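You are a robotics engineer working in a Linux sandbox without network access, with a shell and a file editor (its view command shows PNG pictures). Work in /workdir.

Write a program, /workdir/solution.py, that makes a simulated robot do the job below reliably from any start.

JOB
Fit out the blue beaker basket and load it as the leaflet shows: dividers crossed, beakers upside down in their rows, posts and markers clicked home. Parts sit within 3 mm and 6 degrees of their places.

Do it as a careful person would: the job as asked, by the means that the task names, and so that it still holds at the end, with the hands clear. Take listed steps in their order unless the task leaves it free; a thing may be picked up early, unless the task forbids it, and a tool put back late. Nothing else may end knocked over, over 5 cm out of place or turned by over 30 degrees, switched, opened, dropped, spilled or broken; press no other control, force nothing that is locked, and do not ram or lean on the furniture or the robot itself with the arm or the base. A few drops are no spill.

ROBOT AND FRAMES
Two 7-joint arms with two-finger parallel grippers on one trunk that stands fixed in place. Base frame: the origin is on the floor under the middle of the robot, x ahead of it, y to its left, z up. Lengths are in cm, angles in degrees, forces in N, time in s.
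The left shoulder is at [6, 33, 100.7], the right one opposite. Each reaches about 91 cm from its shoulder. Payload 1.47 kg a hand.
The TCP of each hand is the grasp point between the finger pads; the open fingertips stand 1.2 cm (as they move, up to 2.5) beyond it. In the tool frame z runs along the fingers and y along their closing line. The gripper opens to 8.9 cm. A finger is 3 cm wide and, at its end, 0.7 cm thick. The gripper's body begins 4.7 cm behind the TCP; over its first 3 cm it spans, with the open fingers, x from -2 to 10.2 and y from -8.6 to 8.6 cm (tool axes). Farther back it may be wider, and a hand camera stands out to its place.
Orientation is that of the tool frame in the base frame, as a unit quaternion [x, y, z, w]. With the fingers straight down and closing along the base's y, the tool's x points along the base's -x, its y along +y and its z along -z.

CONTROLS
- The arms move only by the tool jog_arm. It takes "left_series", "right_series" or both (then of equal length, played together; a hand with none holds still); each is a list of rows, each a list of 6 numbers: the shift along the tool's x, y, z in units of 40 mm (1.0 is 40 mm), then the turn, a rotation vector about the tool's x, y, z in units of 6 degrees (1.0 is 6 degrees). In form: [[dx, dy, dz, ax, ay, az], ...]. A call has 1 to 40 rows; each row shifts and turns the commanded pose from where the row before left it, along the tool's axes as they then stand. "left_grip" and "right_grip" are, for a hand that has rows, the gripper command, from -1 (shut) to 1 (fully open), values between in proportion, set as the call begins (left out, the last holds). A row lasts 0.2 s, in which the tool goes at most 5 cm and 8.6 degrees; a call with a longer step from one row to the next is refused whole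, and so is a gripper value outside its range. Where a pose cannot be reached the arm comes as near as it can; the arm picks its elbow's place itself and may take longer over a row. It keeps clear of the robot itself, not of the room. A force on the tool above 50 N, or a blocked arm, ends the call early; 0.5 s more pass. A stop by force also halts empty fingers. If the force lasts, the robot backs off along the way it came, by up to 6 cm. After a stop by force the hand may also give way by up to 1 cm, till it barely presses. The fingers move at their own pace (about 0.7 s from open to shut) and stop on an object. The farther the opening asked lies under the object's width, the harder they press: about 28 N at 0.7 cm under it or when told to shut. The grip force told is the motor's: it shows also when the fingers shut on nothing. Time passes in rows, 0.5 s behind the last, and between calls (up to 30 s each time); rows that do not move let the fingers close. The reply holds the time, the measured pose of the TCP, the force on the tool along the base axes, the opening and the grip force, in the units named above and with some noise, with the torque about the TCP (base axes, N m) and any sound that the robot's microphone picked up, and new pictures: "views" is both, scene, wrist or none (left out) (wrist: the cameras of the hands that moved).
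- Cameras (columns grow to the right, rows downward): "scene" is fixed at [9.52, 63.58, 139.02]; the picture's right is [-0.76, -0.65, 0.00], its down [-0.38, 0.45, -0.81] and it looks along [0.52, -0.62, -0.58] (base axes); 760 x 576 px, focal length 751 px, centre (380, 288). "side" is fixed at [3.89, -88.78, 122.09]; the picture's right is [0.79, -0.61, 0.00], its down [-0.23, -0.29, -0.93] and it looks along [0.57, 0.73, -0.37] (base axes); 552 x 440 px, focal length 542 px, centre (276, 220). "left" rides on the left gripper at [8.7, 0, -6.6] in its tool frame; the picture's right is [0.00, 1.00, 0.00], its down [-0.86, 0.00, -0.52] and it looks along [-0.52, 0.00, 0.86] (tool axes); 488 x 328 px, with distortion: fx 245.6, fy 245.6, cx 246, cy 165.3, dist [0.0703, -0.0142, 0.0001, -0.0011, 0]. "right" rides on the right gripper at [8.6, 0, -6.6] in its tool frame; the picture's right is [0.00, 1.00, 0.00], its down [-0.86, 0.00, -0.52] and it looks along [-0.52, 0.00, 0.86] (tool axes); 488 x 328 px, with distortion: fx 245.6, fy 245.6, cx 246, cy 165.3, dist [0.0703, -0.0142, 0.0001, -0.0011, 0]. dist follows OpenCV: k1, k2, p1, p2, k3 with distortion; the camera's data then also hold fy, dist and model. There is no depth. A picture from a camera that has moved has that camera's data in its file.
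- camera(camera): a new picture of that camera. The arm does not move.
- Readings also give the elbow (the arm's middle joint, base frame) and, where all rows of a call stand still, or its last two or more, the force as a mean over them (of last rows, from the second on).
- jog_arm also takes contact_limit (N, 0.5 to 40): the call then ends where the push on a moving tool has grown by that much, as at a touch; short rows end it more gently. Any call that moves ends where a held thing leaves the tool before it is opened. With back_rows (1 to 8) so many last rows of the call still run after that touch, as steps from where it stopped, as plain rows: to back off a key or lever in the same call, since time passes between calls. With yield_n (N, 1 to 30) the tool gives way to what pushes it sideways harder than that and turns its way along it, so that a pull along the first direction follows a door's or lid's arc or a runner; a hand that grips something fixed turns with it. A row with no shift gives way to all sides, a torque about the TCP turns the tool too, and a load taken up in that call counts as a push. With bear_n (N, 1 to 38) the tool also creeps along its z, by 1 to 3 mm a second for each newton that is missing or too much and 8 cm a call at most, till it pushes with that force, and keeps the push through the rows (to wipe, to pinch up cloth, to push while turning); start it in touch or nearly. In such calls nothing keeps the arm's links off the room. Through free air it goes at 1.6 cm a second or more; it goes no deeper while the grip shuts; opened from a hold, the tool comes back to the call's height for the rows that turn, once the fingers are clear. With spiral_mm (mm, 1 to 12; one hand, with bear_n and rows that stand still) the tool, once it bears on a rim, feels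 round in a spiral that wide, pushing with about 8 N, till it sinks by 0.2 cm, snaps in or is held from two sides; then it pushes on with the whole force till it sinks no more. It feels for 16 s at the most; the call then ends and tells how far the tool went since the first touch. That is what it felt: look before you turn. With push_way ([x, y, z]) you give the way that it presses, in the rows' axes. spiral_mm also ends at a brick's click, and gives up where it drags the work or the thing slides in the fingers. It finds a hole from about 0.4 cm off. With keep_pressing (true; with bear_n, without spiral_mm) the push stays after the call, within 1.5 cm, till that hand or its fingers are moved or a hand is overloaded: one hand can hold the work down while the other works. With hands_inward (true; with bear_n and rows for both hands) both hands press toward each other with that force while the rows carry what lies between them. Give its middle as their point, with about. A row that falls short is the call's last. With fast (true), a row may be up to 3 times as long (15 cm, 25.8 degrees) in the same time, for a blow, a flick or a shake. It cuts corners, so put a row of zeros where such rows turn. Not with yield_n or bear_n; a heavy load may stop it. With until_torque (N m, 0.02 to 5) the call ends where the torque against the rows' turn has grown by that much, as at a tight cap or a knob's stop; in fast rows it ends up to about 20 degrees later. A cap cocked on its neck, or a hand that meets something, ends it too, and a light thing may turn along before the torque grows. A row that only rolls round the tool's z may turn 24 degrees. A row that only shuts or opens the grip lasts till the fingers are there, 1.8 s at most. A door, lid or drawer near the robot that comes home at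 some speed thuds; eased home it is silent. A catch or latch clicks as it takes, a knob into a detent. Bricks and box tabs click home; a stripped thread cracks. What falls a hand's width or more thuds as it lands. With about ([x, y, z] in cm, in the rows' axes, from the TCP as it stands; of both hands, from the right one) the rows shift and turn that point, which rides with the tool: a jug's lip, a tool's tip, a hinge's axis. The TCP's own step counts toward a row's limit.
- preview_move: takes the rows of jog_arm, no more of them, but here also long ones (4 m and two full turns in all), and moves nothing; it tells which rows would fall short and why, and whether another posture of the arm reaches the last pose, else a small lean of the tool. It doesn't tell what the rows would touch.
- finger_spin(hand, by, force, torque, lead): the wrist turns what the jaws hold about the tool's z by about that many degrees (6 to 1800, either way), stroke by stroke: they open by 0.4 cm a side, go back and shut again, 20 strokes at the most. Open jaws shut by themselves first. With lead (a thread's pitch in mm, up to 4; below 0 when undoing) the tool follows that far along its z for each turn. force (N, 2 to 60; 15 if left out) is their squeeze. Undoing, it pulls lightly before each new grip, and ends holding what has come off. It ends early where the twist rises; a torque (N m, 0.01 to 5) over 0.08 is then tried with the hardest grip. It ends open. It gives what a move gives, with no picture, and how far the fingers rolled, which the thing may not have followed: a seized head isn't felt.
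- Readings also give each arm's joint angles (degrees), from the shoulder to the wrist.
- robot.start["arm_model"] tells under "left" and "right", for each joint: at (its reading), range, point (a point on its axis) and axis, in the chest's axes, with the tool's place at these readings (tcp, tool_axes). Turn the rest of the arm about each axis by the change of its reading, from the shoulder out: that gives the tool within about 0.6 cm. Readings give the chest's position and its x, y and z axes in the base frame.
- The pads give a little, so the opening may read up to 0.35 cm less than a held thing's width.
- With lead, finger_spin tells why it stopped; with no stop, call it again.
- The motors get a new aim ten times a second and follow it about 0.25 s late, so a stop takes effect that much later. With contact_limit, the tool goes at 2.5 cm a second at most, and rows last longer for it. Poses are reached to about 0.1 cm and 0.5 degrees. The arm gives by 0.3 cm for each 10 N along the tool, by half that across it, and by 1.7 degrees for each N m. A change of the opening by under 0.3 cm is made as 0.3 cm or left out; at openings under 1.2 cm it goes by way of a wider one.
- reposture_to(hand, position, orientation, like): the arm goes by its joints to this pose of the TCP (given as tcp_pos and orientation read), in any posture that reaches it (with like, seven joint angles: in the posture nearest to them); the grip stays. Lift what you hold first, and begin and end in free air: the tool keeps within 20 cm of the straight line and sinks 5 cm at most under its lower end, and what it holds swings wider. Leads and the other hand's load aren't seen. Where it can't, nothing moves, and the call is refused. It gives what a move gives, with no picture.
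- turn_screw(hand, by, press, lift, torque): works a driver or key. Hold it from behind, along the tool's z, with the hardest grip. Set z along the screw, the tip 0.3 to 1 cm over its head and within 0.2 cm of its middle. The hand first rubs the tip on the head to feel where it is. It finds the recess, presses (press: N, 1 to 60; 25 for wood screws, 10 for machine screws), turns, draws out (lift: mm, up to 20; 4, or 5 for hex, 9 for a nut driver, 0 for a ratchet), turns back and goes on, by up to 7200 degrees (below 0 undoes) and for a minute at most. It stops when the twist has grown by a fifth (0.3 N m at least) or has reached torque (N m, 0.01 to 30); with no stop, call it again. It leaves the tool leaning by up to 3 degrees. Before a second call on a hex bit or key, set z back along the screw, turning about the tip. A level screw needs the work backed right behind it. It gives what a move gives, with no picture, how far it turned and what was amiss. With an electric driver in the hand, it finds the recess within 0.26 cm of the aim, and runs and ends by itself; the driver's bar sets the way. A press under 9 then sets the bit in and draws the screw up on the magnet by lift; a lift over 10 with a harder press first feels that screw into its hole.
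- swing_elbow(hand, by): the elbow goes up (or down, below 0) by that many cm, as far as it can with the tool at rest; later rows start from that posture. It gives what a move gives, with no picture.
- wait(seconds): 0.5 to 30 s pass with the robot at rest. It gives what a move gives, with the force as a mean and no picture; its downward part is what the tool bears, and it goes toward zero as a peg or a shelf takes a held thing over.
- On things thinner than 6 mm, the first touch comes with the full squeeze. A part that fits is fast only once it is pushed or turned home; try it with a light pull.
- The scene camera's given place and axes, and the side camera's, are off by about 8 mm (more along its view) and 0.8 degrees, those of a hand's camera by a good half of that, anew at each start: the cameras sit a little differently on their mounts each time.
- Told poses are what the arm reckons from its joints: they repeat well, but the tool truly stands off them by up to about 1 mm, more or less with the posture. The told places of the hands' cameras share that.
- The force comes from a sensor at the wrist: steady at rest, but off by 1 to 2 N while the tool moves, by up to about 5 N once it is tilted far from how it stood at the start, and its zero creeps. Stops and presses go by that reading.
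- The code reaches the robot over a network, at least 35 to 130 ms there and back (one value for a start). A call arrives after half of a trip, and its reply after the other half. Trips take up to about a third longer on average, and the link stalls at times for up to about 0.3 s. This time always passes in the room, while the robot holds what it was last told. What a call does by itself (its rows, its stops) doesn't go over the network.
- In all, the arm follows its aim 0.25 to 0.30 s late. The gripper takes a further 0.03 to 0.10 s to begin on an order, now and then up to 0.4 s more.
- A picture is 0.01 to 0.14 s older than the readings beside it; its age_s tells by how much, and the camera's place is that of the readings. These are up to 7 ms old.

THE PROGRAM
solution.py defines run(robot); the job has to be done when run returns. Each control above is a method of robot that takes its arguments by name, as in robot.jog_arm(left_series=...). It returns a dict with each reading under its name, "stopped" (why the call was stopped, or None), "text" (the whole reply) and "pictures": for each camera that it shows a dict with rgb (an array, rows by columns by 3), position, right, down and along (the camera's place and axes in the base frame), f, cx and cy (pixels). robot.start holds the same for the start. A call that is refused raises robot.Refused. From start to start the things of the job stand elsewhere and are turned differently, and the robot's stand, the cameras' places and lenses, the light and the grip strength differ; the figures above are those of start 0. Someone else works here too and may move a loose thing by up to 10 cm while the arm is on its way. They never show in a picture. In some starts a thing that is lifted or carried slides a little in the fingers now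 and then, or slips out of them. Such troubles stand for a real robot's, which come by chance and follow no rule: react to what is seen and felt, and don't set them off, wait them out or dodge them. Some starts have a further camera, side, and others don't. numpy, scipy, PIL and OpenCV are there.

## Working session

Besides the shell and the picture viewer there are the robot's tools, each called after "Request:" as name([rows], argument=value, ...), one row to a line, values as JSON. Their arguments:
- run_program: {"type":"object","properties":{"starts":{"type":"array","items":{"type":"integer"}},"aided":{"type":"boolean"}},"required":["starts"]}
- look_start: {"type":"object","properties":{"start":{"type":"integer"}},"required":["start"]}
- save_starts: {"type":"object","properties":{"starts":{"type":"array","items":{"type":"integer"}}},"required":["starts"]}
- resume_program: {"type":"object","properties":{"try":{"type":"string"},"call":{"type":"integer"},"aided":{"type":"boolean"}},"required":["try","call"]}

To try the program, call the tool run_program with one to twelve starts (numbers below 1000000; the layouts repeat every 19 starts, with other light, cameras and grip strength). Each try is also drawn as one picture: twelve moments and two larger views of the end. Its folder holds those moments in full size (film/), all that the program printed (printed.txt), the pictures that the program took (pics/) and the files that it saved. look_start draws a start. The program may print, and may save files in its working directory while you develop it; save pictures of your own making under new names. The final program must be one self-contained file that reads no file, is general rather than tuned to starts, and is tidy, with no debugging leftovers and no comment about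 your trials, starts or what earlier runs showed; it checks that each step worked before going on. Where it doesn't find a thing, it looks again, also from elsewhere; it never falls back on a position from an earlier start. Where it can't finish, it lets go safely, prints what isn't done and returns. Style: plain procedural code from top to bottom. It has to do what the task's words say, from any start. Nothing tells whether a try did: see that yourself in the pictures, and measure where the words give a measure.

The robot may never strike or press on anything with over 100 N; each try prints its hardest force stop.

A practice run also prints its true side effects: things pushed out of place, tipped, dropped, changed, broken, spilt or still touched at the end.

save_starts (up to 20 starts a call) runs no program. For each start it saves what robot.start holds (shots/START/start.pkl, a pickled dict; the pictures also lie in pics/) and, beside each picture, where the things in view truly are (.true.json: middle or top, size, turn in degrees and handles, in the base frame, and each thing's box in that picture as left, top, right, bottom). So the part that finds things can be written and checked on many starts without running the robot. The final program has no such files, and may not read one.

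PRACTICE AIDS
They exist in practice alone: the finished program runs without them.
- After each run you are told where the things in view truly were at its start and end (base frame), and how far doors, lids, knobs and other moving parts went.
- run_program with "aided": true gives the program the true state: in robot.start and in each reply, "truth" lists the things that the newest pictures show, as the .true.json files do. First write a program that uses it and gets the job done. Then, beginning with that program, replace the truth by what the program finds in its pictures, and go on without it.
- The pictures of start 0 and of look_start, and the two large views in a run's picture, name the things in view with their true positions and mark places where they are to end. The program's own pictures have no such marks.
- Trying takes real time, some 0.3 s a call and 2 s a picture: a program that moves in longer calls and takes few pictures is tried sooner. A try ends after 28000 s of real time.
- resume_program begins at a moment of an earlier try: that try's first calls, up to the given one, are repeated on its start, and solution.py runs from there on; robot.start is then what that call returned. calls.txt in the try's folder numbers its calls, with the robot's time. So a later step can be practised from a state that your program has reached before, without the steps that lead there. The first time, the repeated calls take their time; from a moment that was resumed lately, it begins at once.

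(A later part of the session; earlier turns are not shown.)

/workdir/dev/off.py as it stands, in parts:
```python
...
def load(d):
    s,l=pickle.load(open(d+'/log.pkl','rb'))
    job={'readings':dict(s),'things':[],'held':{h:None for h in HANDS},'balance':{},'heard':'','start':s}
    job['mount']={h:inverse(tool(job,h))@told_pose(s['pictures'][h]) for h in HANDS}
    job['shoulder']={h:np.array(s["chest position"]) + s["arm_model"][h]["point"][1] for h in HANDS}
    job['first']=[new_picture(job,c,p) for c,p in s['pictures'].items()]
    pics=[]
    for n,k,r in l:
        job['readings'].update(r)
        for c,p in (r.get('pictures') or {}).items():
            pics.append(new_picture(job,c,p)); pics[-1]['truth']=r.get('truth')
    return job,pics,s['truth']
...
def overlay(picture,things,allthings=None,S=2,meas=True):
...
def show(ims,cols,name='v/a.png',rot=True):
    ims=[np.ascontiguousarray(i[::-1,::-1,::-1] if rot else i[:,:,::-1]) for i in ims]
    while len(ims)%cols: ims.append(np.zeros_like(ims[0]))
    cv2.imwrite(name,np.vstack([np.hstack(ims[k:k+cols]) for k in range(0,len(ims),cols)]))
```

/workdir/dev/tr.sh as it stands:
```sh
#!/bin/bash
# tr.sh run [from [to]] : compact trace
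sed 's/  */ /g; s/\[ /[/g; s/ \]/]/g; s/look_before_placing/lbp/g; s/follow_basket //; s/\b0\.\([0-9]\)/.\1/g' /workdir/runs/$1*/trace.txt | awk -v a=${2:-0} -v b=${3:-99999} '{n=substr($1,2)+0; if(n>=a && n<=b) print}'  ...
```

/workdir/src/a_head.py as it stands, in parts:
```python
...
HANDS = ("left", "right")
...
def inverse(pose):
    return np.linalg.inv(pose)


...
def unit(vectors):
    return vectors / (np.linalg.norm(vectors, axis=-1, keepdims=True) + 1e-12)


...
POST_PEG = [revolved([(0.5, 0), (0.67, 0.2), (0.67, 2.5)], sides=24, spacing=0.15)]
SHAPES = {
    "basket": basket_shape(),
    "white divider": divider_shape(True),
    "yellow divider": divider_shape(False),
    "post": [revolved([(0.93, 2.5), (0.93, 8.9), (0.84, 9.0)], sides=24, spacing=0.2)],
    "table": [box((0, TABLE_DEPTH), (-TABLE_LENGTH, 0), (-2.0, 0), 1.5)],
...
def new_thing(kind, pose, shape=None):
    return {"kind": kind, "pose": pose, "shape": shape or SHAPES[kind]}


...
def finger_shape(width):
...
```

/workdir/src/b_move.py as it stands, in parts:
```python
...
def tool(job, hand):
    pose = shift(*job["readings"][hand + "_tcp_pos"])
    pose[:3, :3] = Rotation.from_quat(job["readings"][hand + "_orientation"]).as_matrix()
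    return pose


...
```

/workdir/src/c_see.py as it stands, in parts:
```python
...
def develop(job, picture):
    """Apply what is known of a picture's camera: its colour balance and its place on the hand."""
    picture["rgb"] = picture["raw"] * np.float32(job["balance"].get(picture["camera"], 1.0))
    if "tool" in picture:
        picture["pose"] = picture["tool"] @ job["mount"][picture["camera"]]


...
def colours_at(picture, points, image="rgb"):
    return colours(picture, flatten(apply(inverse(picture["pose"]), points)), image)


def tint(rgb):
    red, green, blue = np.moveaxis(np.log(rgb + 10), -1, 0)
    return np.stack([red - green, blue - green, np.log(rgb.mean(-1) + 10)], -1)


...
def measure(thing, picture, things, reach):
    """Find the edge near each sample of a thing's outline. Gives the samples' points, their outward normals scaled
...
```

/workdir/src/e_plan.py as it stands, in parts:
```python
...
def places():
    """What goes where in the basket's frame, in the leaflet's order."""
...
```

View /workdir/runs/008_start30/film.png

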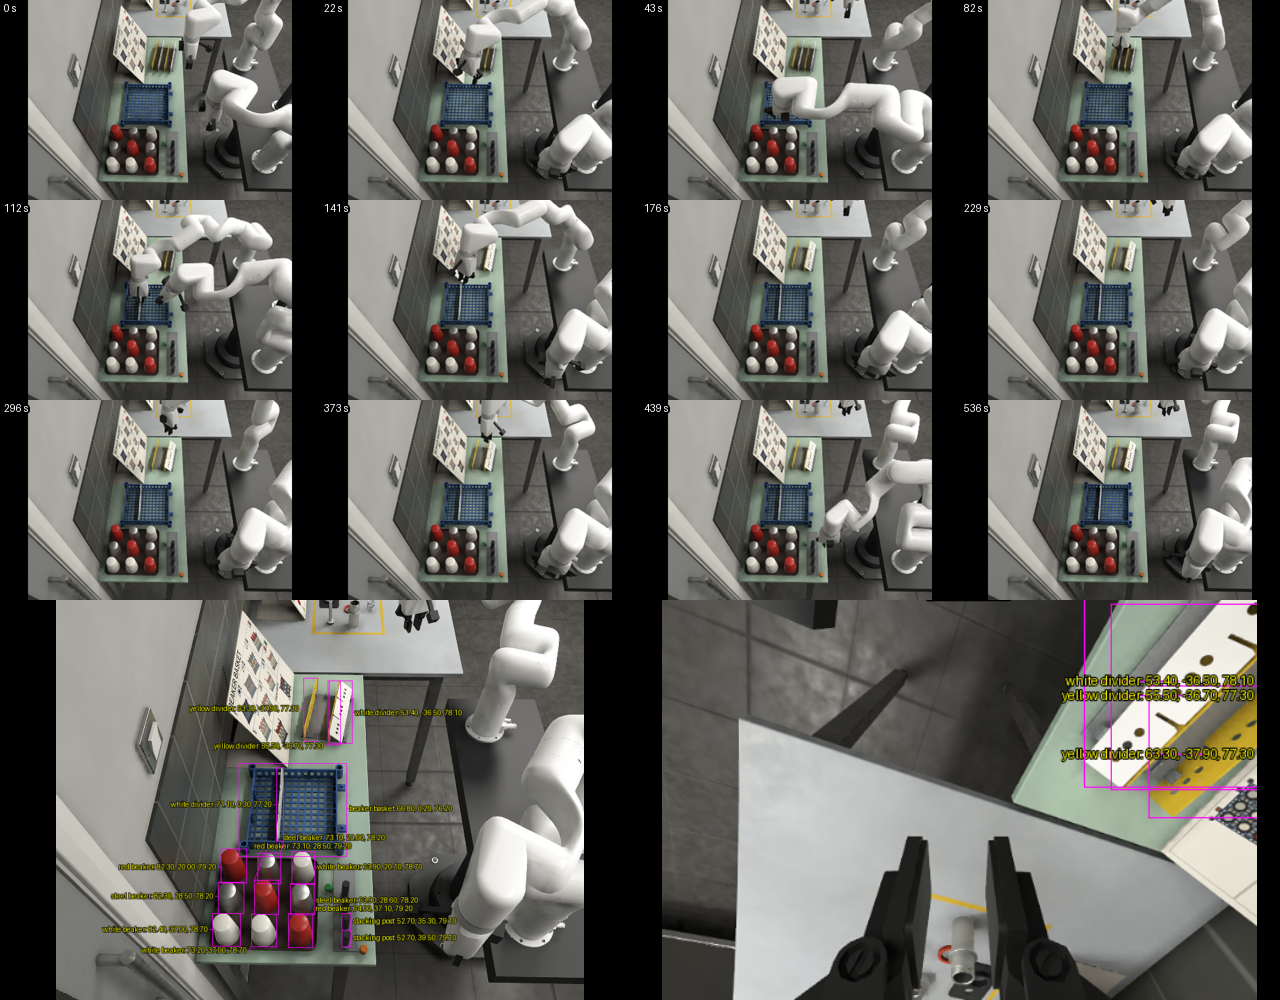

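```bash
cd /workdir && cat > dev/lg.py <<'EOF'
import sys,pickle,glob,numpy as np
d=glob.glob('/workdir/runs/%s*'%sys.argv[1])[0]
s,l,sn=pickle.load(open(d+'/log.pkl','rb'))
for i in eval(sys.argv[2]):
    n,k,r=l[i-1]
    h='left' if 'left_series' in k or k.get('hand')=='left' or k.get('camera')=='left' else 'right'
    rows=k.get(h+'_series')
    print(i,n,h[0],len(rows) if rows else '',np.round(rows[0],2).tolist() if rows else '',r.get('clock'),r.get(h+'_tcp_pos'),r.get(h+'_width'),r.get(h+'_grasp_force'),r.get(h+'_ft_force'),(r['stopped'] or '')[:60],r.get('heard',''))
EOF
python dev/lg.py 008_start30 "range(76,80)"; python dev/lg.py 008_start35 "[50,51,53,175,176]+list(range(503,509))"; python dev/lg.py 008_start37 "range(121,126)"
cat > dev/sn.py <<'EOF'
import sys,pickle,glob,cv2,numpy as np
# sn.py run "[idx]" cols scale
out=[]
for a in sys.argv[3:]:
    run,idx=a.split(':'); d=glob.glob('/workdir/runs/%s*'%run)[0]
    s,l,sn=pickle.load(open(d+'/log.pkl','rb'))
    for i in eval('['+idx+']'):
        im=cv2.resize(sn[i]['picture']['raw'][::-1,::-1,::-1],(int(488*float(sys.argv[2])),int(328*float(sys.argv[2]))),interpolation=cv2.INTER_CUBIC)
        cv2.putText(im,'%s %d c%d'%(run[9:],i,sn[i]['n']),(4,14),0,.45,(0,255,255),1); out.append(im)
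c=int(sys.argv[1])
while len(out)%c: out.append(np.zeros_like(out[0]))
cv2.imwrite('/workdir/v/a.png',np.vstack([np.hstack(out[k:k+c]) for k in range(0,len(out),c)]))
EOF
for r in 30 35 37; do dev/tr.sh 008_start$r | grep -A12 -E "TROUBLE (put|take) lost" | grep " pic " | grep -m1 -n pic; done; dev/tr.sh 008_start35 | grep -E "TROUBLE|PLAN|pic .* (take|lbp)" | sed -n '1,6p;14,22p;60,90p' | cut -c1-90
```

```text
76 jog_arm r 1 [0.0, 0.0, 0.0, 0.0, 0.0, 0.0] 123.7 [51.44, -36.3, 80.21] 0.29 24.9 [0.5, -0.2, 0.3]  
77 jog_arm r 4 [-0.0, 0.0, -0.19, -0.0, -0.0, 0.0] 125.2 [51.43, -36.28, 83.17] 0.29 24.8 [-0.3, 0.0, -0.2]  
78 preview_move r 3 [-0.0, 0.0, -1.99, 0.0, -0.0, 0.0] None None None None None  
79 jog_arm r 3 [-0.0, 0.0, -0.66, 0.0, -0.0, 0.0] 126.6 [51.43, -36.31, 91.23] 0.0 22.7 [-0.3, -0.1, 0.3] stopped in row 3 (right hand): the held thing left the tool; 
50 jog_arm r 1 [0.0, 0.0, 0.0, 0.0, 0.0, 0.0] 79.4 [44.86, -45.88, 80.12] 0.29 25.4 [-0.5, -0.1, 0.1]  
51 jog_arm r 4 [0.0, 0.0, -0.19, -0.0, 0.0, -0.0] 80.8 [44.86, -45.88, 83.16] 0.24 1.7 [-0.4, 0.0, -0.2]  
53 jog_arm r 3 [0.0, 0.0, -0.66, -0.0, 0.0, -0.0] 81.7 [44.75, -45.86, 85.07] 0.0 22.7 [-0.3, -0.4, -0.1] stopped in row 1 (right hand): the held thing left the tool; 
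175 jog_arm r 1 [0.0, 0.0, 0.0, 0.0, 0.0, 0.0] 255.4 [48.46, -47.1, 80.01] 0.29 24.5 [-0.5, -0.3, 0.3]  
176 jog_arm r 4 [-0.0, 0.0, -0.19, -0.0, 0.0, 0.0] 257.0 [48.52, -47.16, 83.06] 0.0 22.3 [-0.5, -0.3, 0.1] stopped in row 4 (right hand): the held thing left the tool; 
503 camera l   None None None None None  
504 preview_move l 5 [0.0, 0.0, 0.0, -0.0, 0.0, 0.0] None None None None None  
505 jog_arm l 24 [-0.67, -0.01, -0.1, 0.04, -0.03, -0.49] 830.3 [33.15, 47.04, 104.74] 6.43 0.1 [0.3, 0.2, 0.0]  
506 preview_move r 4 [0.0, -0.0, 0.0, -0.0, -0.0, -0.0] None None None None None  
507 jog_arm r 12 [0.69, 0.26, 0.03, -0.08, -0.29, -0.57] 834.3 [65.12, -21.47, 100.83] 0.0 22.4 [-1.1, -2.0, -0.3]  
508 jog_arm r 4 [0.3, 0.0, 0.65, -0.0, 0.0, 0.0] 836.6 [65.12, -21.39, 89.24] 0.0 22.9 [-0.9, -2.0, -0.4]  
121 jog_arm r 1 [0.0, 0.0, 0.0, 0.0, 0.0, 0.0] 180.8 [32.68, -40.3, 80.25] 0.29 24.7 [0.0, -0.9, 0.4]  
122 jog_arm r 4 [0.0, 0.0, -0.19, -0.0, 0.0, 0.0] 182.3 [32.71, -40.34, 83.27] 0.29 24.9 [0.3, -0.8, -0.1]  
123 preview_move r 6 [0.0, 0.0, -2.0, -0.0, 0.0, 0.0] None None None None None  
124 jog_arm r 3 [0.0, 0.0, -0.67, -0.0, 0.0, 0.0] 183.6 [32.85, -40.3, 91.25] 0.0 14.2 [0.0, -0.8, 0.5]  
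125 jog_arm r 16 [0.58, 0.18, 0.0, 0.0, 0.0, -0.84] 184.2 [32.96, -39.35, 91.24] 0.0 23.0 [0.0, -1.0, 0.6] stopped in row 1 (right hand): the held thing left the tool; 
1:[86 137s] pic 15 right look_about
1:[59 89s] pic 12 right look_about
1:[132 193s] pic 21 right look_about
[43 58s] PLAN white divider right pitch 0 yaw -107->-90 cost .2 from [44.8 -45.9 74.6]
[48 75s] pic 11 right take
[55 84s] TROUBLE put lost
[88 128s] PLAN white divider right pitch 0 yaw -107->-90 cost .2 from [37.2 -43.6 74.6]
[93 142s] pic 21 right take
[101 153s] pic 22 right lbp
[167 244s] PLAN yellow divider right pitch 0 yaw -107->0 cost .3 from [48.7 -47.1 74.6]
[173 251s] pic 32 right take
[178 259s] TROUBLE take lost
[214 313s] PLAN yellow divider right pitch 0 yaw -107->0 cost .3 from [48.4 -47.2 74.6]
[219 325s] pic 42 right take
[227 337s] pic 43 right lbp
[234 355s] PLAN red beaker left pitch -15 yaw 170->140 cost .5 from [57.6 19.6 74.4]
[241 368s] pic 45 left take
[248 379s] pic 46 left lbp
[559 916s] PLAN post left pitch 0 yaw 40->40 cost .0 from [37.7 16.9 74.6]
[566 926s] pic 97 left take
[574 937s] pic 98 left lbp
[579 950s] PLAN post None
[613 1007s] PLAN post None
[644 1059s] PLAN post None
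[677 1118s] PLAN post None
[709 1178s] PLAN post None
[741 1230s] PLAN post None
```

```bash
cd /workdir && python dev/sn.py 3 1 008_start30:22,23 008_start35:19,20,-3,-4 008_start37:28,29,-3; for r in 19 24 35; do dev/tr.sh 008_start$r | grep -m1 -A14 "PLAN red" | grep -vE " pic |rim"; done;  dev/tr.sh 008_start35 400 520 | grep -vE " pic |rim|search"
```

```text
[135 212s] PLAN red beaker left pitch -25 yaw 180->150 cost 1.1 from [66.9 24. 74.4]
[142 225s] fit take red beaker q .81 [-.11 -.08 0. 0. 0. -0.] vs true [-.1 -.03 -.06] tilt 180
[143 229s] glide take l 5 err [.14 -.08 .15 .11 -.07 .21] F [-.1 -.5 -.4] T [.06 0. .01] w 6.4
[144 230s] grip 4.92 28.1
[149 237s] fit basket q .82 [.03 .08 0. 0. 0. .05] vs true [-.04 .04 -.01] tilt 0
[149 237s] fit lbp red beaker q .25 [.16 -0. .11 .02 -2.43 .01] vs true [-.06 .1 -.09] tilt 180
[150 242s] glide lead l 4 err [.19 -.22 .1 .28 0. -.11] F [.4 -.5 -.3] T [.08 .08 0.] w 4.92
[151 244s] glide lead l 3 STOP err [.16 0. .67 -.21 .02 -.1] F [.1 -.9 .8] T [.09 .06 .02] w 4.92
[151 244s] SEAT True off [.15 -.03 .07] F [.1 -.9 .8] []
[153 247s] PLAN red beaker left pitch -15 yaw 180->150 cost .4 from [57.7 32.6 74.4]
[156 252s] glide travel l err [-.33 -.1 .01 -.02 -.17 .3] F [0. -.7 -.2] T [.1 .02 .02] w 6.4
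[134 203s] PLAN red beaker right pitch -20 yaw -130->-168 cost .7 from [53.5 27.8 74.4]
[141 213s] fit take red beaker q .66 [-.06 .02 0. 0. 0. -0.] vs true [-.11 .05 -.04] tilt 180
[142 216s] glide take r 5 err [-.06 .03 -.07 -.09 -0. .22] F [.2 .6 -.2] T [-.07 .04 0.] w 6.36
[143 217s] grip 4.8 21.3
[148 225s] fit basket q .76 [-.07 .05 0. 0. 0. -.01] vs true [-.08 .11 .01] tilt 0
[148 225s] fit lbp red beaker q .27 [.04 -.01 .19 .05 -.54 .01] vs true [.03 -.01 .05] tilt 179
[149 230s] glide lead r 4 err [.16 .1 -.08 .03 -.01 .17] F [.2 .8 -.6] T [-.12 .03 -.03] w 4.72
[150 232s] glide lead r 3 STOP err [.09 .1 .76 .01 -.01 .28] F [.2 .4 -.1] T [-.09 -.01 0.] w 4.72
[150 232s] SEAT True off [.09 .1 .16] F [.2 .4 -.1] []
[152 235s] PLAN red beaker left pitch -10 yaw 180->152 cost .3 from [62.8 19.4 74.4]
[158 247s] fit take red beaker q .73 [-.12 -.11 0. 0. 0. -0.] vs true [-.05 -.02 -.04] tilt 180
[234 355s] PLAN red beaker left pitch -15 yaw 170->140 cost .5 from [57.6 19.6 74.4]
[241 368s] fit take red beaker q .70 [-.12 .06 0. 0. 0. -0.] vs true [-.11 .14 -.06] tilt 180
[242 371s] glide take l 5 err [-.06 -.11 -.19 -.37 .27 -.13] F [.1 -.2 -.4] T [.03 0. .02] w 6.41
[243 372s] grip 4.87 27.6
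[248 379s] fit basket q .83 [.17 .25 0. 0. 0. .03] vs true [.04 .18 -.01] tilt 0
[248 379s] fit lbp red beaker q .16 [-.53 .01 .37 -.12 -3.09 -.03] vs true [-.57 .59 -.46] tilt 180
[249 383s] glide lead l 4 err [-.08 -.02 .05 -.36 .32 -.16] F [.4 -.1 -.7] T [.01 .06 0.] w 4.87
[250 386s] glide lead l 3 STOP err [-.08 -.04 .22 -.32 .43 -.17] F [.3 .3 .5] T [-.02 .01 .01] w 4.87
[250 386s] SEAT True off [-.15 -.1 -.38] F [.3 .3 .5] []
[252 388s] PLAN red beaker left pitch -5 yaw 180->150 cost .0 from [48.4 28.1 74.4]
[256 394s] fit take red beaker q .65 [-.07 -.01 0. 0. 0. 0.] vs true [-.1 .07 -.06] tilt 180
[404 652s] fit basket q .44 [-.1 .19 0. 0. 0. -.43] vs true [-.05 .37 -.01] tilt 0
[413 669s] fit basket q .57 [-.1 -.06 0. 0. 0. .03] vs true [-.04 .12 -.01] tilt 0
[413 669s] fit basket q .56 [-0. -0. 0. 0. 0. -0.] vs true [-.05 .12 -.01] tilt 0
[419 681s] fit basket q .41 [.06 .21 0. 0. 0. -.73] vs true [.01 .33 -.01] tilt 0
[428 698s] fit basket q .60 [.01 -.05 0. 0. 0. -.07] vs true [-.03 .07 -.01] tilt 0
[428 698s] fit basket q .60 [0. -0. 0. 0. 0. -0.] vs true [-.03 .07 -.01] tilt 0
[432 707s] ! jog_arm {'stopped': 'the held thing left the tool', 'heard': 'thud'}
[432 707s] glide travel r STOP err [-11.52 -8.8 1.35 8.97 -.04 -17.25] F [-.7 -.8 -.4] T [.1 -.1 .03] w .0
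[432 707s] travel put right stopped in row 10 (right hand): the held thing left the tool; the commanded pose is now the measured one [65.17 -21.91 89.21]
[434 710s] TROUBLE put lost
[449 734s] fit basket q .54 [-.02 .01 0. 0. 0. .12] vs true [-.06 .08 -.01] tilt 0
[449 734s] fit basket q .53 [-0. 0. 0. 0. 0. 0.] vs true [-.06 .08 -.01] tilt 0
[466 755s] PLAN post right pitch 25 yaw 0->-80 cost 1.9 from [37.7 25.3 74.6]
[470 766s] fit take post q .79 [0. -.09 0. 0. 0. 0.] vs true [.01 -.09 -.01] tilt 0
[471 770s] glide take r 5 err [-.09 -0. .2 .14 .29 .01] F [-.1 -2.2 -.3] T [.3 -.03 .14] w 3.07
[472 771s] grip 1.87 28.2
[478 779s] fit basket q .42 [-0. .28 0. 0. 0. -.56] vs true [-.06 .35 -.01] tilt 0
[487 795s] fit basket q .60 [.03 -.03 0. 0. 0. -.02] vs true [-.03 .04 -.01] tilt 0
[487 795s] fit basket q .60 [-0. -0. 0. 0. 0. 0.] vs true [-.03 .04 -.01] tilt 0
[493 806s] fit basket q .42 [-.01 .28 0. 0. 0. -.5] vs true [-.04 .32 -.01] tilt 0
[496 811s] ! jog_arm {'stopped': 'the held thing left the tool', 'heard': 'thud'}
[496 811s] glide travel r STOP err [4.41 3.56 -.52 -3.06 1.57 6.88] F [-.6 -1.4 -.3] T [.2 -.07 -.01] w .0
[496 811s] travel park right stopped in row 13 (right hand): the held thing left the tool; the commanded pose is now the measured one [33. -47.01 104.71]
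[498 819s] glide travel l err [.01 .09 .32 -.53 .32 .07] F [.3 .2 -.2] T [-.06 .06 .03] w 6.43
[503 824s] fit basket q .59 [.02 .03 0. 0. 0. .05] vs true [-.01 .07 -.01] tilt 0
[503 824s] fit basket q .59 [0. 0. 0. 0. 0. 0.] vs true [-.01 .07 -.01] tilt 0
[510 839s] TROUBLE put lost
```

View /workdir/v/a.png

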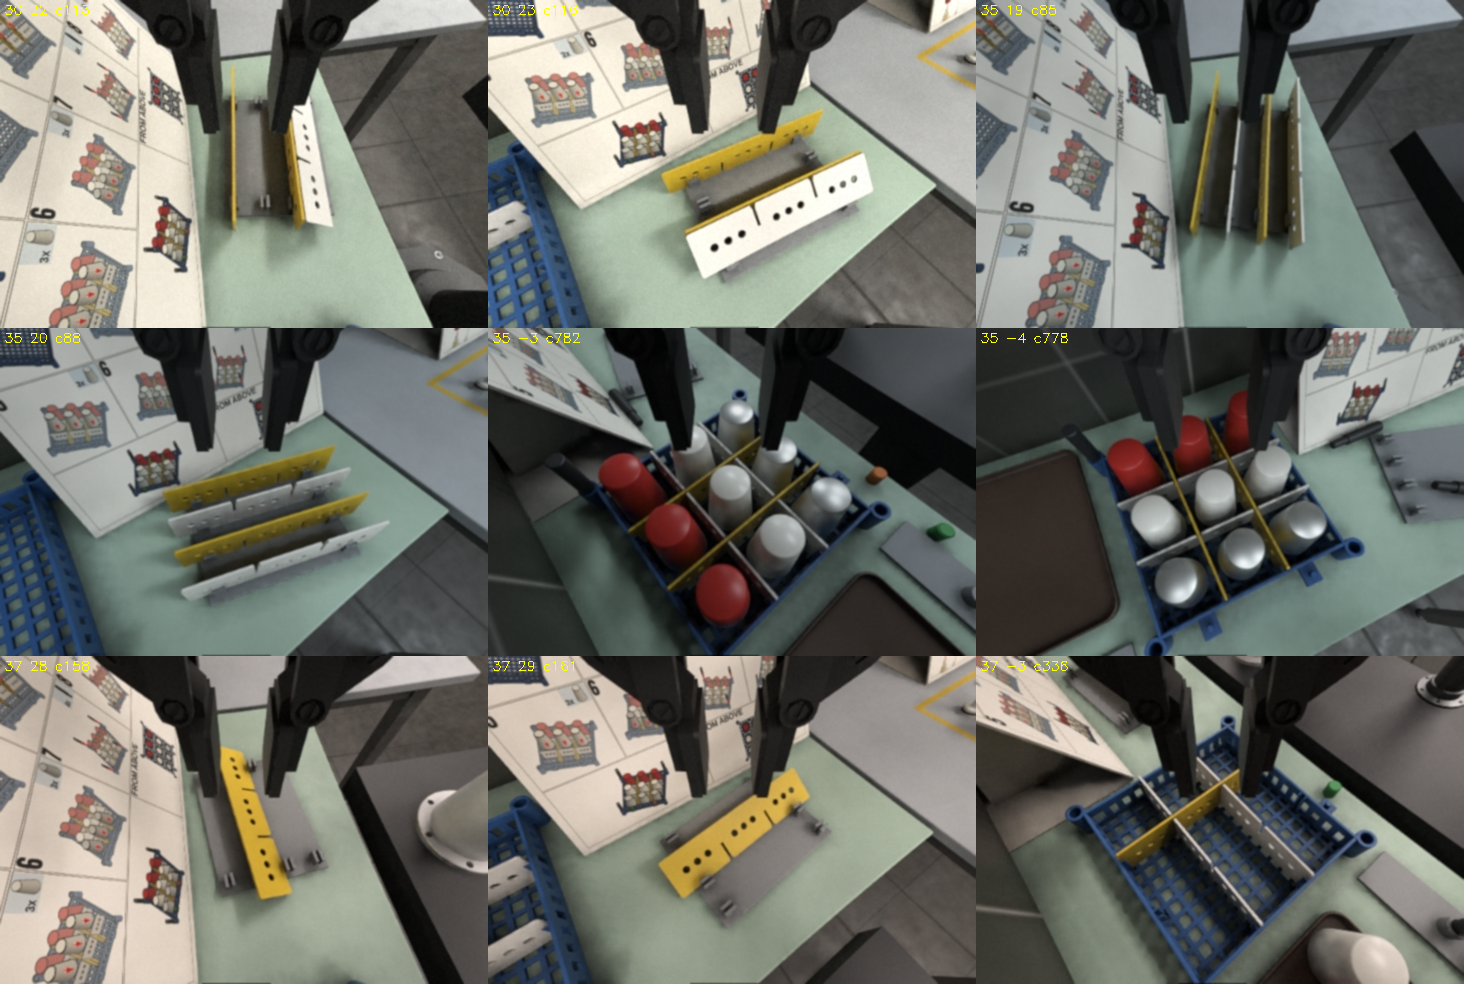

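```bash
cd /workdir && for r in 19 20 24 30 35 37; do echo == $r; dev/tr.sh 008_start$r | grep -E "fit lbp" | sed 's/fit lbp//; s/ tilt//; s/vs true//; s/divider/d/; s/beaker/b/; s/\[[0-9]* \([0-9]*\)s\]/\1/' | tr '\n' '|' | cut -c1-1500; echo; done; dev/tr.sh 008_start35 101 167 | grep -vE " pic |rim|search|glide lead"
```

```text
== 19
103  white d q .76 [.03 0. -.05 .15 .25 -.01]  [-.04 .08 .1] 0|138  white d q .73 [.02 -.01 -.02 .1 -.05 .01]  [-.02 -.04 -.03] 0|171  yellow d q .87 [.14 .03 -.14 -.01 -.71 -.15]  [-.14 .05 .13] 0|202  yellow d q .90 [.09 .01 -.19 -.11 -.01 -.11]  [-.16 .01 .24] 1|237  red b q .25 [.16 -0. .11 .02 -2.43 .01]  [-.06 .1 -.09] 180|265  red b q .26 [.01 .01 .04 -.12 .43 -.03]  [.08 -.03 .01] 180|289  red b q .52 [.1 .01 -.01 -.16 -.39 -.02]  [.01 -.01 0.] 180|326  white b q .69 [.03 0. .03 -.05 -.07 .01]  [-0. .03 .11] 180|357  white b q .73 [.26 0. -.13 .16 -.68 -0.]  [.15 0. .15] 180|390  white b q .67 [.05 .01 -.11 -.01 -.26 -.01]  [.08 .17 .09] 180|419  steel b q .86 [.08 -0. -.03 .12 .02 -0.]  [.18 .07 .02] 180|448  steel b q .87 [.11 -0. -.03 .13 -.16 -.01]  [.12 .06 .1] 180|478  steel b q .79 [.13 0. -.11 .12 -.7 -.03]  [.03 .06 .08] 180|

== 20
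97  white d q .81 [-.01 .01 -.09 .08 -.04 .15]  [.06 -.01 .05] 0|130  white d q .67 [.29 .04 -.09 .04 .14 .17]  [.02 .04 .03] 0|164  yellow d q .89 [.1 .04 -.04 .01 -.4 0.]  [-.09 -.01 .07] 0|170  yellow d q .88 [0. -0. -.03 .09 .31 -.06]  [-.04 -.04 .12] 1|200  yellow d q .91 [-.01 .02 -.08 -.05 .12 -.02]  [.01 .01 .15] 0|232  red b q .50 [.08 .01 -.03 -.15 -.18 .02]  [-.02 .18 -.06] 180|256  red b q .64 [.13 -0. -.05 .22 -.21 -0.]  [-.04 .08 .1] 180|281  red b q .77 [.14 0. -.06 .04 -.22 -0.]  [-.02 .07 .08] 180|308  white b q .72 [.09 0. -.08 .12 -.61 -0.]  [.09 .25 .13] 180|333  white b q .75 [.08 .01 -.02 .11 .33 -.01]  [.03 .02 .1] 180|359  white b q .70 [.12 0. -.08 .11 -.04 -.01]  [-.02 .12 .06] 180|390  steel b q .86 [0. 0. -.03 .16 -.1 .03]  [.06 .02 .06] 180|419  steel b q .80 [.02 0. -.01 -.08 .09 0.]  [.05 .05 .04] 180|449  steel b q .83 [.05 .01 -.06 -.18 .11 -0.]  [-.03 .01 .04] 180|478  post q .73 [-.09 0. -.08 -.04 1.2 .02]  [-.01 .02 .13] 0|525  post q .77 [.13 0. -.12 .06 .22 -0.] |553  post q .83 [.1 .01 -.08 -.12 .59 -0.] |580  post q .85 [-.04 .01 .04 -.31 1.06 .01]  [-.01 -.03 0.] 1|625  orange marker q .82 [.01 .01 -.04 -.04 .17 -.01] |671  green marker q .80 [-.13 .01 .09 -.05 -.18 -.01] |

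== 24
95  white d q .78 [-.13 -0. -.06 .01 -.07 .02]  [-.02 -.1 .12] 0|129  white d q .78 [.2 -.01 -.09 .06 -.11 .06]  [.06 .1 .08] 0|165  yellow d q .87 [-.12 -.01 -.04 -.04 .05 -.08]  [.08 .11 .03] 0|194  yellow d q .88 [.04 0. .63 .02 0. .04]  [.07 .1 .1] 0|225  red b q .27 [.04 -.01 .19 .05 -.54 .01]  [.03 -.01 .05] 179|258  red b q .26 [.16 -0. -.08 .15 -1.9 .03]  [-.05 .1 .02] 179|284  red b q .63 [.07 -.01 -.07 -.02 -.56 .01]  [-.06 .02 .08] 180|317  white b q .52 [.06 0. -.07 -.07 .41 0.]  [-.04 .07 .12] 180|348  white b q .61 [.04 0. -.06 .01 .04 -0.]  [-.02 .01 .11] 180|376  white b q .52 [.24 -.02 -.01 .15 -1.6 -.01]  [-.05 .13 .14] 180|414  steel b q .83 [.13 .01 .35 -.11 -.65 -.01]  [.04 .02 .16] 179|448  steel b q .77 [.07 -.01 .03 .1 -.28 .01]  [.02 -.06 .04] 180|479  steel b q .83 [.08 0. -.07 -.14 -.47 -.05]  [-.01 -0. .12] 180|515  post q .79 [.02 .01 .12 -.04 .18 -0.] |548  post q .82 [-.09 -.02 .01 .4 .97 -0.] |575  post q .80 [-.08 -.01 -.02 .35 1.06 -.01]  [-.05 .04 -.01] 1|601  post q .82 [.11 -.01 -.1 .41 .25 -.01]  [-.02 -.12 .1] 0|640  orange marker q .80 [-.05 -0. .06 .02 .09 0.] |678  green marker q .82 [-.07 .01 .1 -.05 -.15 -.01] |

== 30
99  white d q .74 [.01 -.01 -.07 .26 .08 .06]  [.03 .01 .06] 0|

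== 35
161  white d q .81 [-.23 .03 -.07 .12 -.06 .18]  [-.04 -.24 .02] 0|193  white d q .87 [-.4 -0. -.22 .12 .12 .06]  [-.04 -.34 .25] 0|202  white d q .86 [.03 -.01 -.05 -.1 .29 -.04]  [-.03 -.31 .25] 0|234  yellow d q .92 [-.03 .03 -.02 .18 -.75 -.03]  [-.09 -.1 .02] 0|345  yellow d q .89 [.02 .04 .44 -.27 .06 .11]  [-.14 0. .1] 0|379  red b q .16 [-.53 .01 .37 -.12 -3.09 -.03]  [-.57 .59 -.46] 180|405  red b q .29 [.04 .01 -.01 -.08 .08 -0.]  [.06 .1 .14] 180|430  red b q .77 [.11 .02 -.09 -0. -.64 -.01]  [-.09 -.03 .12] 180|465  white b q .85 [.13 0. -.1 .09 -.89 -.01]  [-.18 -.02 .15] 179|497  white b q .80 [.15 -0. -.12 .01 -.63 -0.]  [.04 .18 .1] 179|523  white b q .82 [.09 .01 -.16 -.04 -.89 -.01]  [-.04 .12 .09] 180|554  steel b q .82 [.1 0. -.07 .03 -.23 -0.]  [-.01 .03 .07] 179|584  steel b q .74 [.07 0. -.07 .12 -.21 -0.]  [-.01 .03 .11] 180|614  steel b q .87 [.09 -0. -.04 .05 -.34 .01]  [.03 .1 .05] 180|903  post q .78 [.11 0. -.1 -.23 .64 .11] |937  post q .76 [-.03 .01 -.04 -.18 .89 0.] |

== 37
95  white d q .83 [-.16 .03 .45 .21 .46 .15]  [.04 -.13 .01] 0|128  white d q .85 [.12 -.01 -.17 .22 .87 .1]  [-.04 .1 .2] 0|161  yellow d q .92 [-.13 .01 -.01 -.05 -.61 .03]  [0. .03 .04] 0|

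[101 153s] fit basket q .82 [-.05 -.1 0. 0. 0. .01] vs true [-.1 -.05 -.01] tilt 0
[104 161s] fit watch basket q .87 [-.03 .22 -.1 .19 .07 .05] vs true [-.13 .17 -.11] tilt 0
[104 161s] fit lbp white divider q .81 [-.23 .03 -.07 .12 -.06 .18] vs true [-.04 -.24 .02] tilt 0
[110 172s] SEAT True off [-.06 .09 .05] F [-.2 -.4 .8] []
[112 175s] PLAN white divider right pitch 0 yaw -107->-90 cost .1 from [44.8 -45.9 74.6]
[118 181s] fit take white divider q .88 [-.1 .02 0. 0. 0. .02] vs true [-.08 .12 -.01] tilt 0
[119 184s] glide take r 5 err [-.07 .02 -.1 .07 -.09 -.18] F [-.5 -.1 .2] T [0. -.08 0.] w 2.21
[120 185s] grip .29 25.0
[126 192s] fit basket q .84 [-.02 .29 0. 0. 0. .21] vs true [-.02 -.06 -.01] tilt 0
[129 193s] fit watch basket q .84 [-.07 .13 -.06 .16 .01 .06] vs true [-.09 .06 -.07] tilt 0
[129 193s] fit lbp white divider q .87 [-.4 -0. -.22 .12 .12 .06] vs true [-.04 -.34 .25] tilt 0
[133 200s] SEAT False off [-.06 -.16 3.73] F [-.5 -1. .5] []
[135 201s] fit basket q .85 [.03 0. 0. 0. 0. -.06] vs true [.01 -.06 -.01] tilt 0
[138 202s] fit watch basket q .84 [-.06 .2 -.09 .25 -.01 .16] vs true [-.05 .14 -.1] tilt 0
[138 202s] fit lbp white divider q .86 [.03 -.01 -.05 -.1 .29 -.04] vs true [-.03 -.31 .25] tilt 0
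[144 213s] SEAT True off [.05 -.13 .24] F [-.6 -.2 .7] []
[146 215s] PLAN yellow divider right pitch 0 yaw -107->0 cost .3 from [41. -44.8 74.6]
[152 221s] fit take yellow divider q .89 [-.1 .04 0. 0. 0. -.23] vs true [.01 .07 -.01] tilt 0
[153 224s] glide take r 5 err [.01 .04 .18 -.09 -.07 .14] F [-.6 -.2 .4] T [.02 -.09 -.01] w 2.21
[154 225s] grip .29 24.9
[160 233s] fit basket q .88 [-.03 .1 0. 0. 0. -.04] vs true [-.12 -.06 -.01] tilt 0
[163 234s] fit watch basket q .81 [.02 .1 -.06 .2 .05 .04] vs true [-.09 .05 -.07] tilt 0
[163 234s] fit lbp yellow divider q .92 [-.03 .03 -.02 .18 -.75 -.03] vs true [-.09 -.1 .02] tilt 0
[165 242s] SEAT True off [.08 -.01 .07] F [-.8 -.5 1.4] []
[167 244s] PLAN yellow divider right pitch 0 yaw -107->0 cost .3 from [48.7 -47.1 74.6]
```

```bash
cd /workdir && cat > dev/off2.py <<'EOF'
exec(open('dev/off.py').read())
def runlog(run):
    return pickle.load(open(glob.glob('/workdir/runs/%s*'%run)[0]+'/log.pkl','rb'))
def restore(L,i):
    """job and picture as at snap i"""
    s,l,sn=L; e=sn[i]
    job={'readings':dict(s),'held':{h:None for h in HANDS},'balance':e['balance'],'mount':e['mount'],'heard':'','places':places()}
    for n,k,r in l[:e['n']]: job['readings'].update(r)
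    job['shoulder']={h:np.array(s["chest position"]) + s["arm_model"][h]["point"][1] for h in HANDS}
    job['aim']={h:tool(job,h) for h in HANDS}
    job['things']=[]
    for kind,pose,held,placed in e['things']:
        t=new_thing(kind,pose); job['things'].append(t)
        if kind=='basket': job['basket']=t; job['level']=pose[2,3]; job['centre']=pose[:3,3]
        if placed: next(p for p in job['places'] if p['kind']==kind and p['thing'] is None)['thing']=t
        if held:
            h=min(HANDS,key=lambda h:np.linalg.norm(tool(job,h)[:3,3]-pose[:3,3])); job['held'][h]=t; t['in hand']=inverse(tool(job,h))@pose
            if kind=='post': t['shape']=SHAPES['post']+POST_PEG
    return job,picture_at(L,i,job)
def picture_at(L,i,job):
    e=L[2][i]; p=dict(e['picture']); p['raw']=p['raw'].astype(np.float32)
    p['own']=[new_thing('fingers',p['tool'],finger_shape(e['width'][p['camera']]))] if 'tool' in p else []
    develop(job,p); p['truth']=e['truth']; return p
def at_call(L,n): return next(i for i,e in enumerate(L[2]) if e['n']>=n)
EOF
cat > dev/u1.py <<'EOF'
exec(open('dev/off2.py').read())
ims=[]
for run,n in (('008_start35',248),('008_start19',149),('008_start35',404),('008_start24',148)):
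    L=runlog(run); job,p=restore(L,at_call(L,n)); held=[t for t in job['held'].values() if t][0]
    ims.append(overlay(p,[held,job['basket']],job['things'],S=2))
    if 'beaker' in held['kind']:
        P,N,o,g=measure(held,p,job['things'],2); c=colours_at(p,P-0.15*unit(N)); print(np.nanpercentile(tint(c),(10,50,90),axis=0).T.tolist(), np.nanmedian(c,0),np.nanmedian(colours_at(p,P+0.15*unit(N)),0))
show([cv2.resize(i,None,fx=.8,fy=.8,interpolation=cv2.INTER_AREA) for i in ims],2)
EOF
python dev/u1.py; dev/tr.sh 008_start19 295 | grep -vE " pic |rim" | head -14
```

```text
[[0.2371821403503418, 0.4445561170578003, 0.9162845611572266], [-0.09181809425354004, -0.05957388877868652, -0.01871311664581299], [3.4000881910324097, 3.855684518814087, 4.495375871658325]] [54.31 31.39 28.61] [34.65 37.88 34.74]
[[0.23841941356658936, 0.4929497241973877, 1.1193596124649048], [-0.13645553588867188, -0.07587862014770508, -0.02550351619720459], [3.503401756286621, 4.058640003204346, 4.659031629562378]] [62.45 41.66 34.87] [45.87 43.33 40.02]
[[0.16391849517822266, 0.3874753713607788, 0.8417377471923828], [-0.126342248916626, -0.05235004425048828, 0.07264599800109864], [3.523006010055542, 3.8555142879486084, 4.15879602432251]] [50.76 31.6  31.91] [46.   52.7  53.38]
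[295 500s] fit take post q .83 [-.07 .09 0. 0. 0. -0.] 
[296 503s] glide take r 5 err [-.04 0. 0. -.13 .26 .29] F [.1 .1 -.2] T [-.01 .02 .02] w 3.08
[297 504s] grip 1.88 27.8
[299 506s] ! preview_move {'right hand would fall short': 'row 3, 4, 5, 6, 7, 8, 9 (row 3: the arm is stretched; short by 4.7 cm and 17.0 degrees; another posture of the arm reaches the last pose)'}
[300 506s] ! preview_move {'right hand would fall short': 'row 3, 4, 5, 6, 7, 8, 9 (row 3: the arm is stretched; short by 5.4 cm and 19.0 degrees; another posture of the arm reaches the last pose)'}
[300 506s] travel put right no clear way within reach [75.12 -16.91 89.06]
[301 506s] ! preview_move {'right hand would fall short': 'row 3, 4, 5, 6, 7, 8, 9 (row 3: the arm is stretched; short by 4.7 cm and 17.0 degrees; another posture of the arm reaches the last pose)'}
[302 506s] ! preview_move {'right hand would fall short': 'row 3, 4, 5, 6, 7, 8, 9 (row 3: the arm is stretched; short by 5.4 cm and 19.0 degrees; another posture of the arm reaches the last pose)'}
[302 506s] travel put right no clear way within reach [75.12 -16.91 89.06]
[303 506s] ! preview_move {'right hand would fall short': 'row 3, 4, 5, 6, 7, 8, 9 (row 3: the arm is stretched; short by 4.7 cm and 17.0 degrees; another posture of the arm reaches the last pose)'}
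[304 506s] ! preview_move {'right hand would fall short': 'row 3, 4, 5, 6, 7, 8, 9 (row 3: the arm is stretched; short by 5.4 cm and 19.0 degrees; another posture of the arm reaches the last pose)'}
[304 506s] travel put right no clear way within reach [75.12 -16.91 89.06]
[305 506s] ! preview_move {'right hand would fall short': 'row 3, 4, 5, 6, 7, 8, 9 (row 3: the arm is stretched; short by 4.7 cm and 17.0 degrees; another posture of the arm reaches the last pose)'}
[306 506s] ! preview_move {'right hand would fall short': 'row 3, 4, 5, 6, 7, 8, 9 (row 3: the arm is stretched; short by 5.4 cm and 19.0 degrees; another posture of the arm reaches the last pose)'}
```

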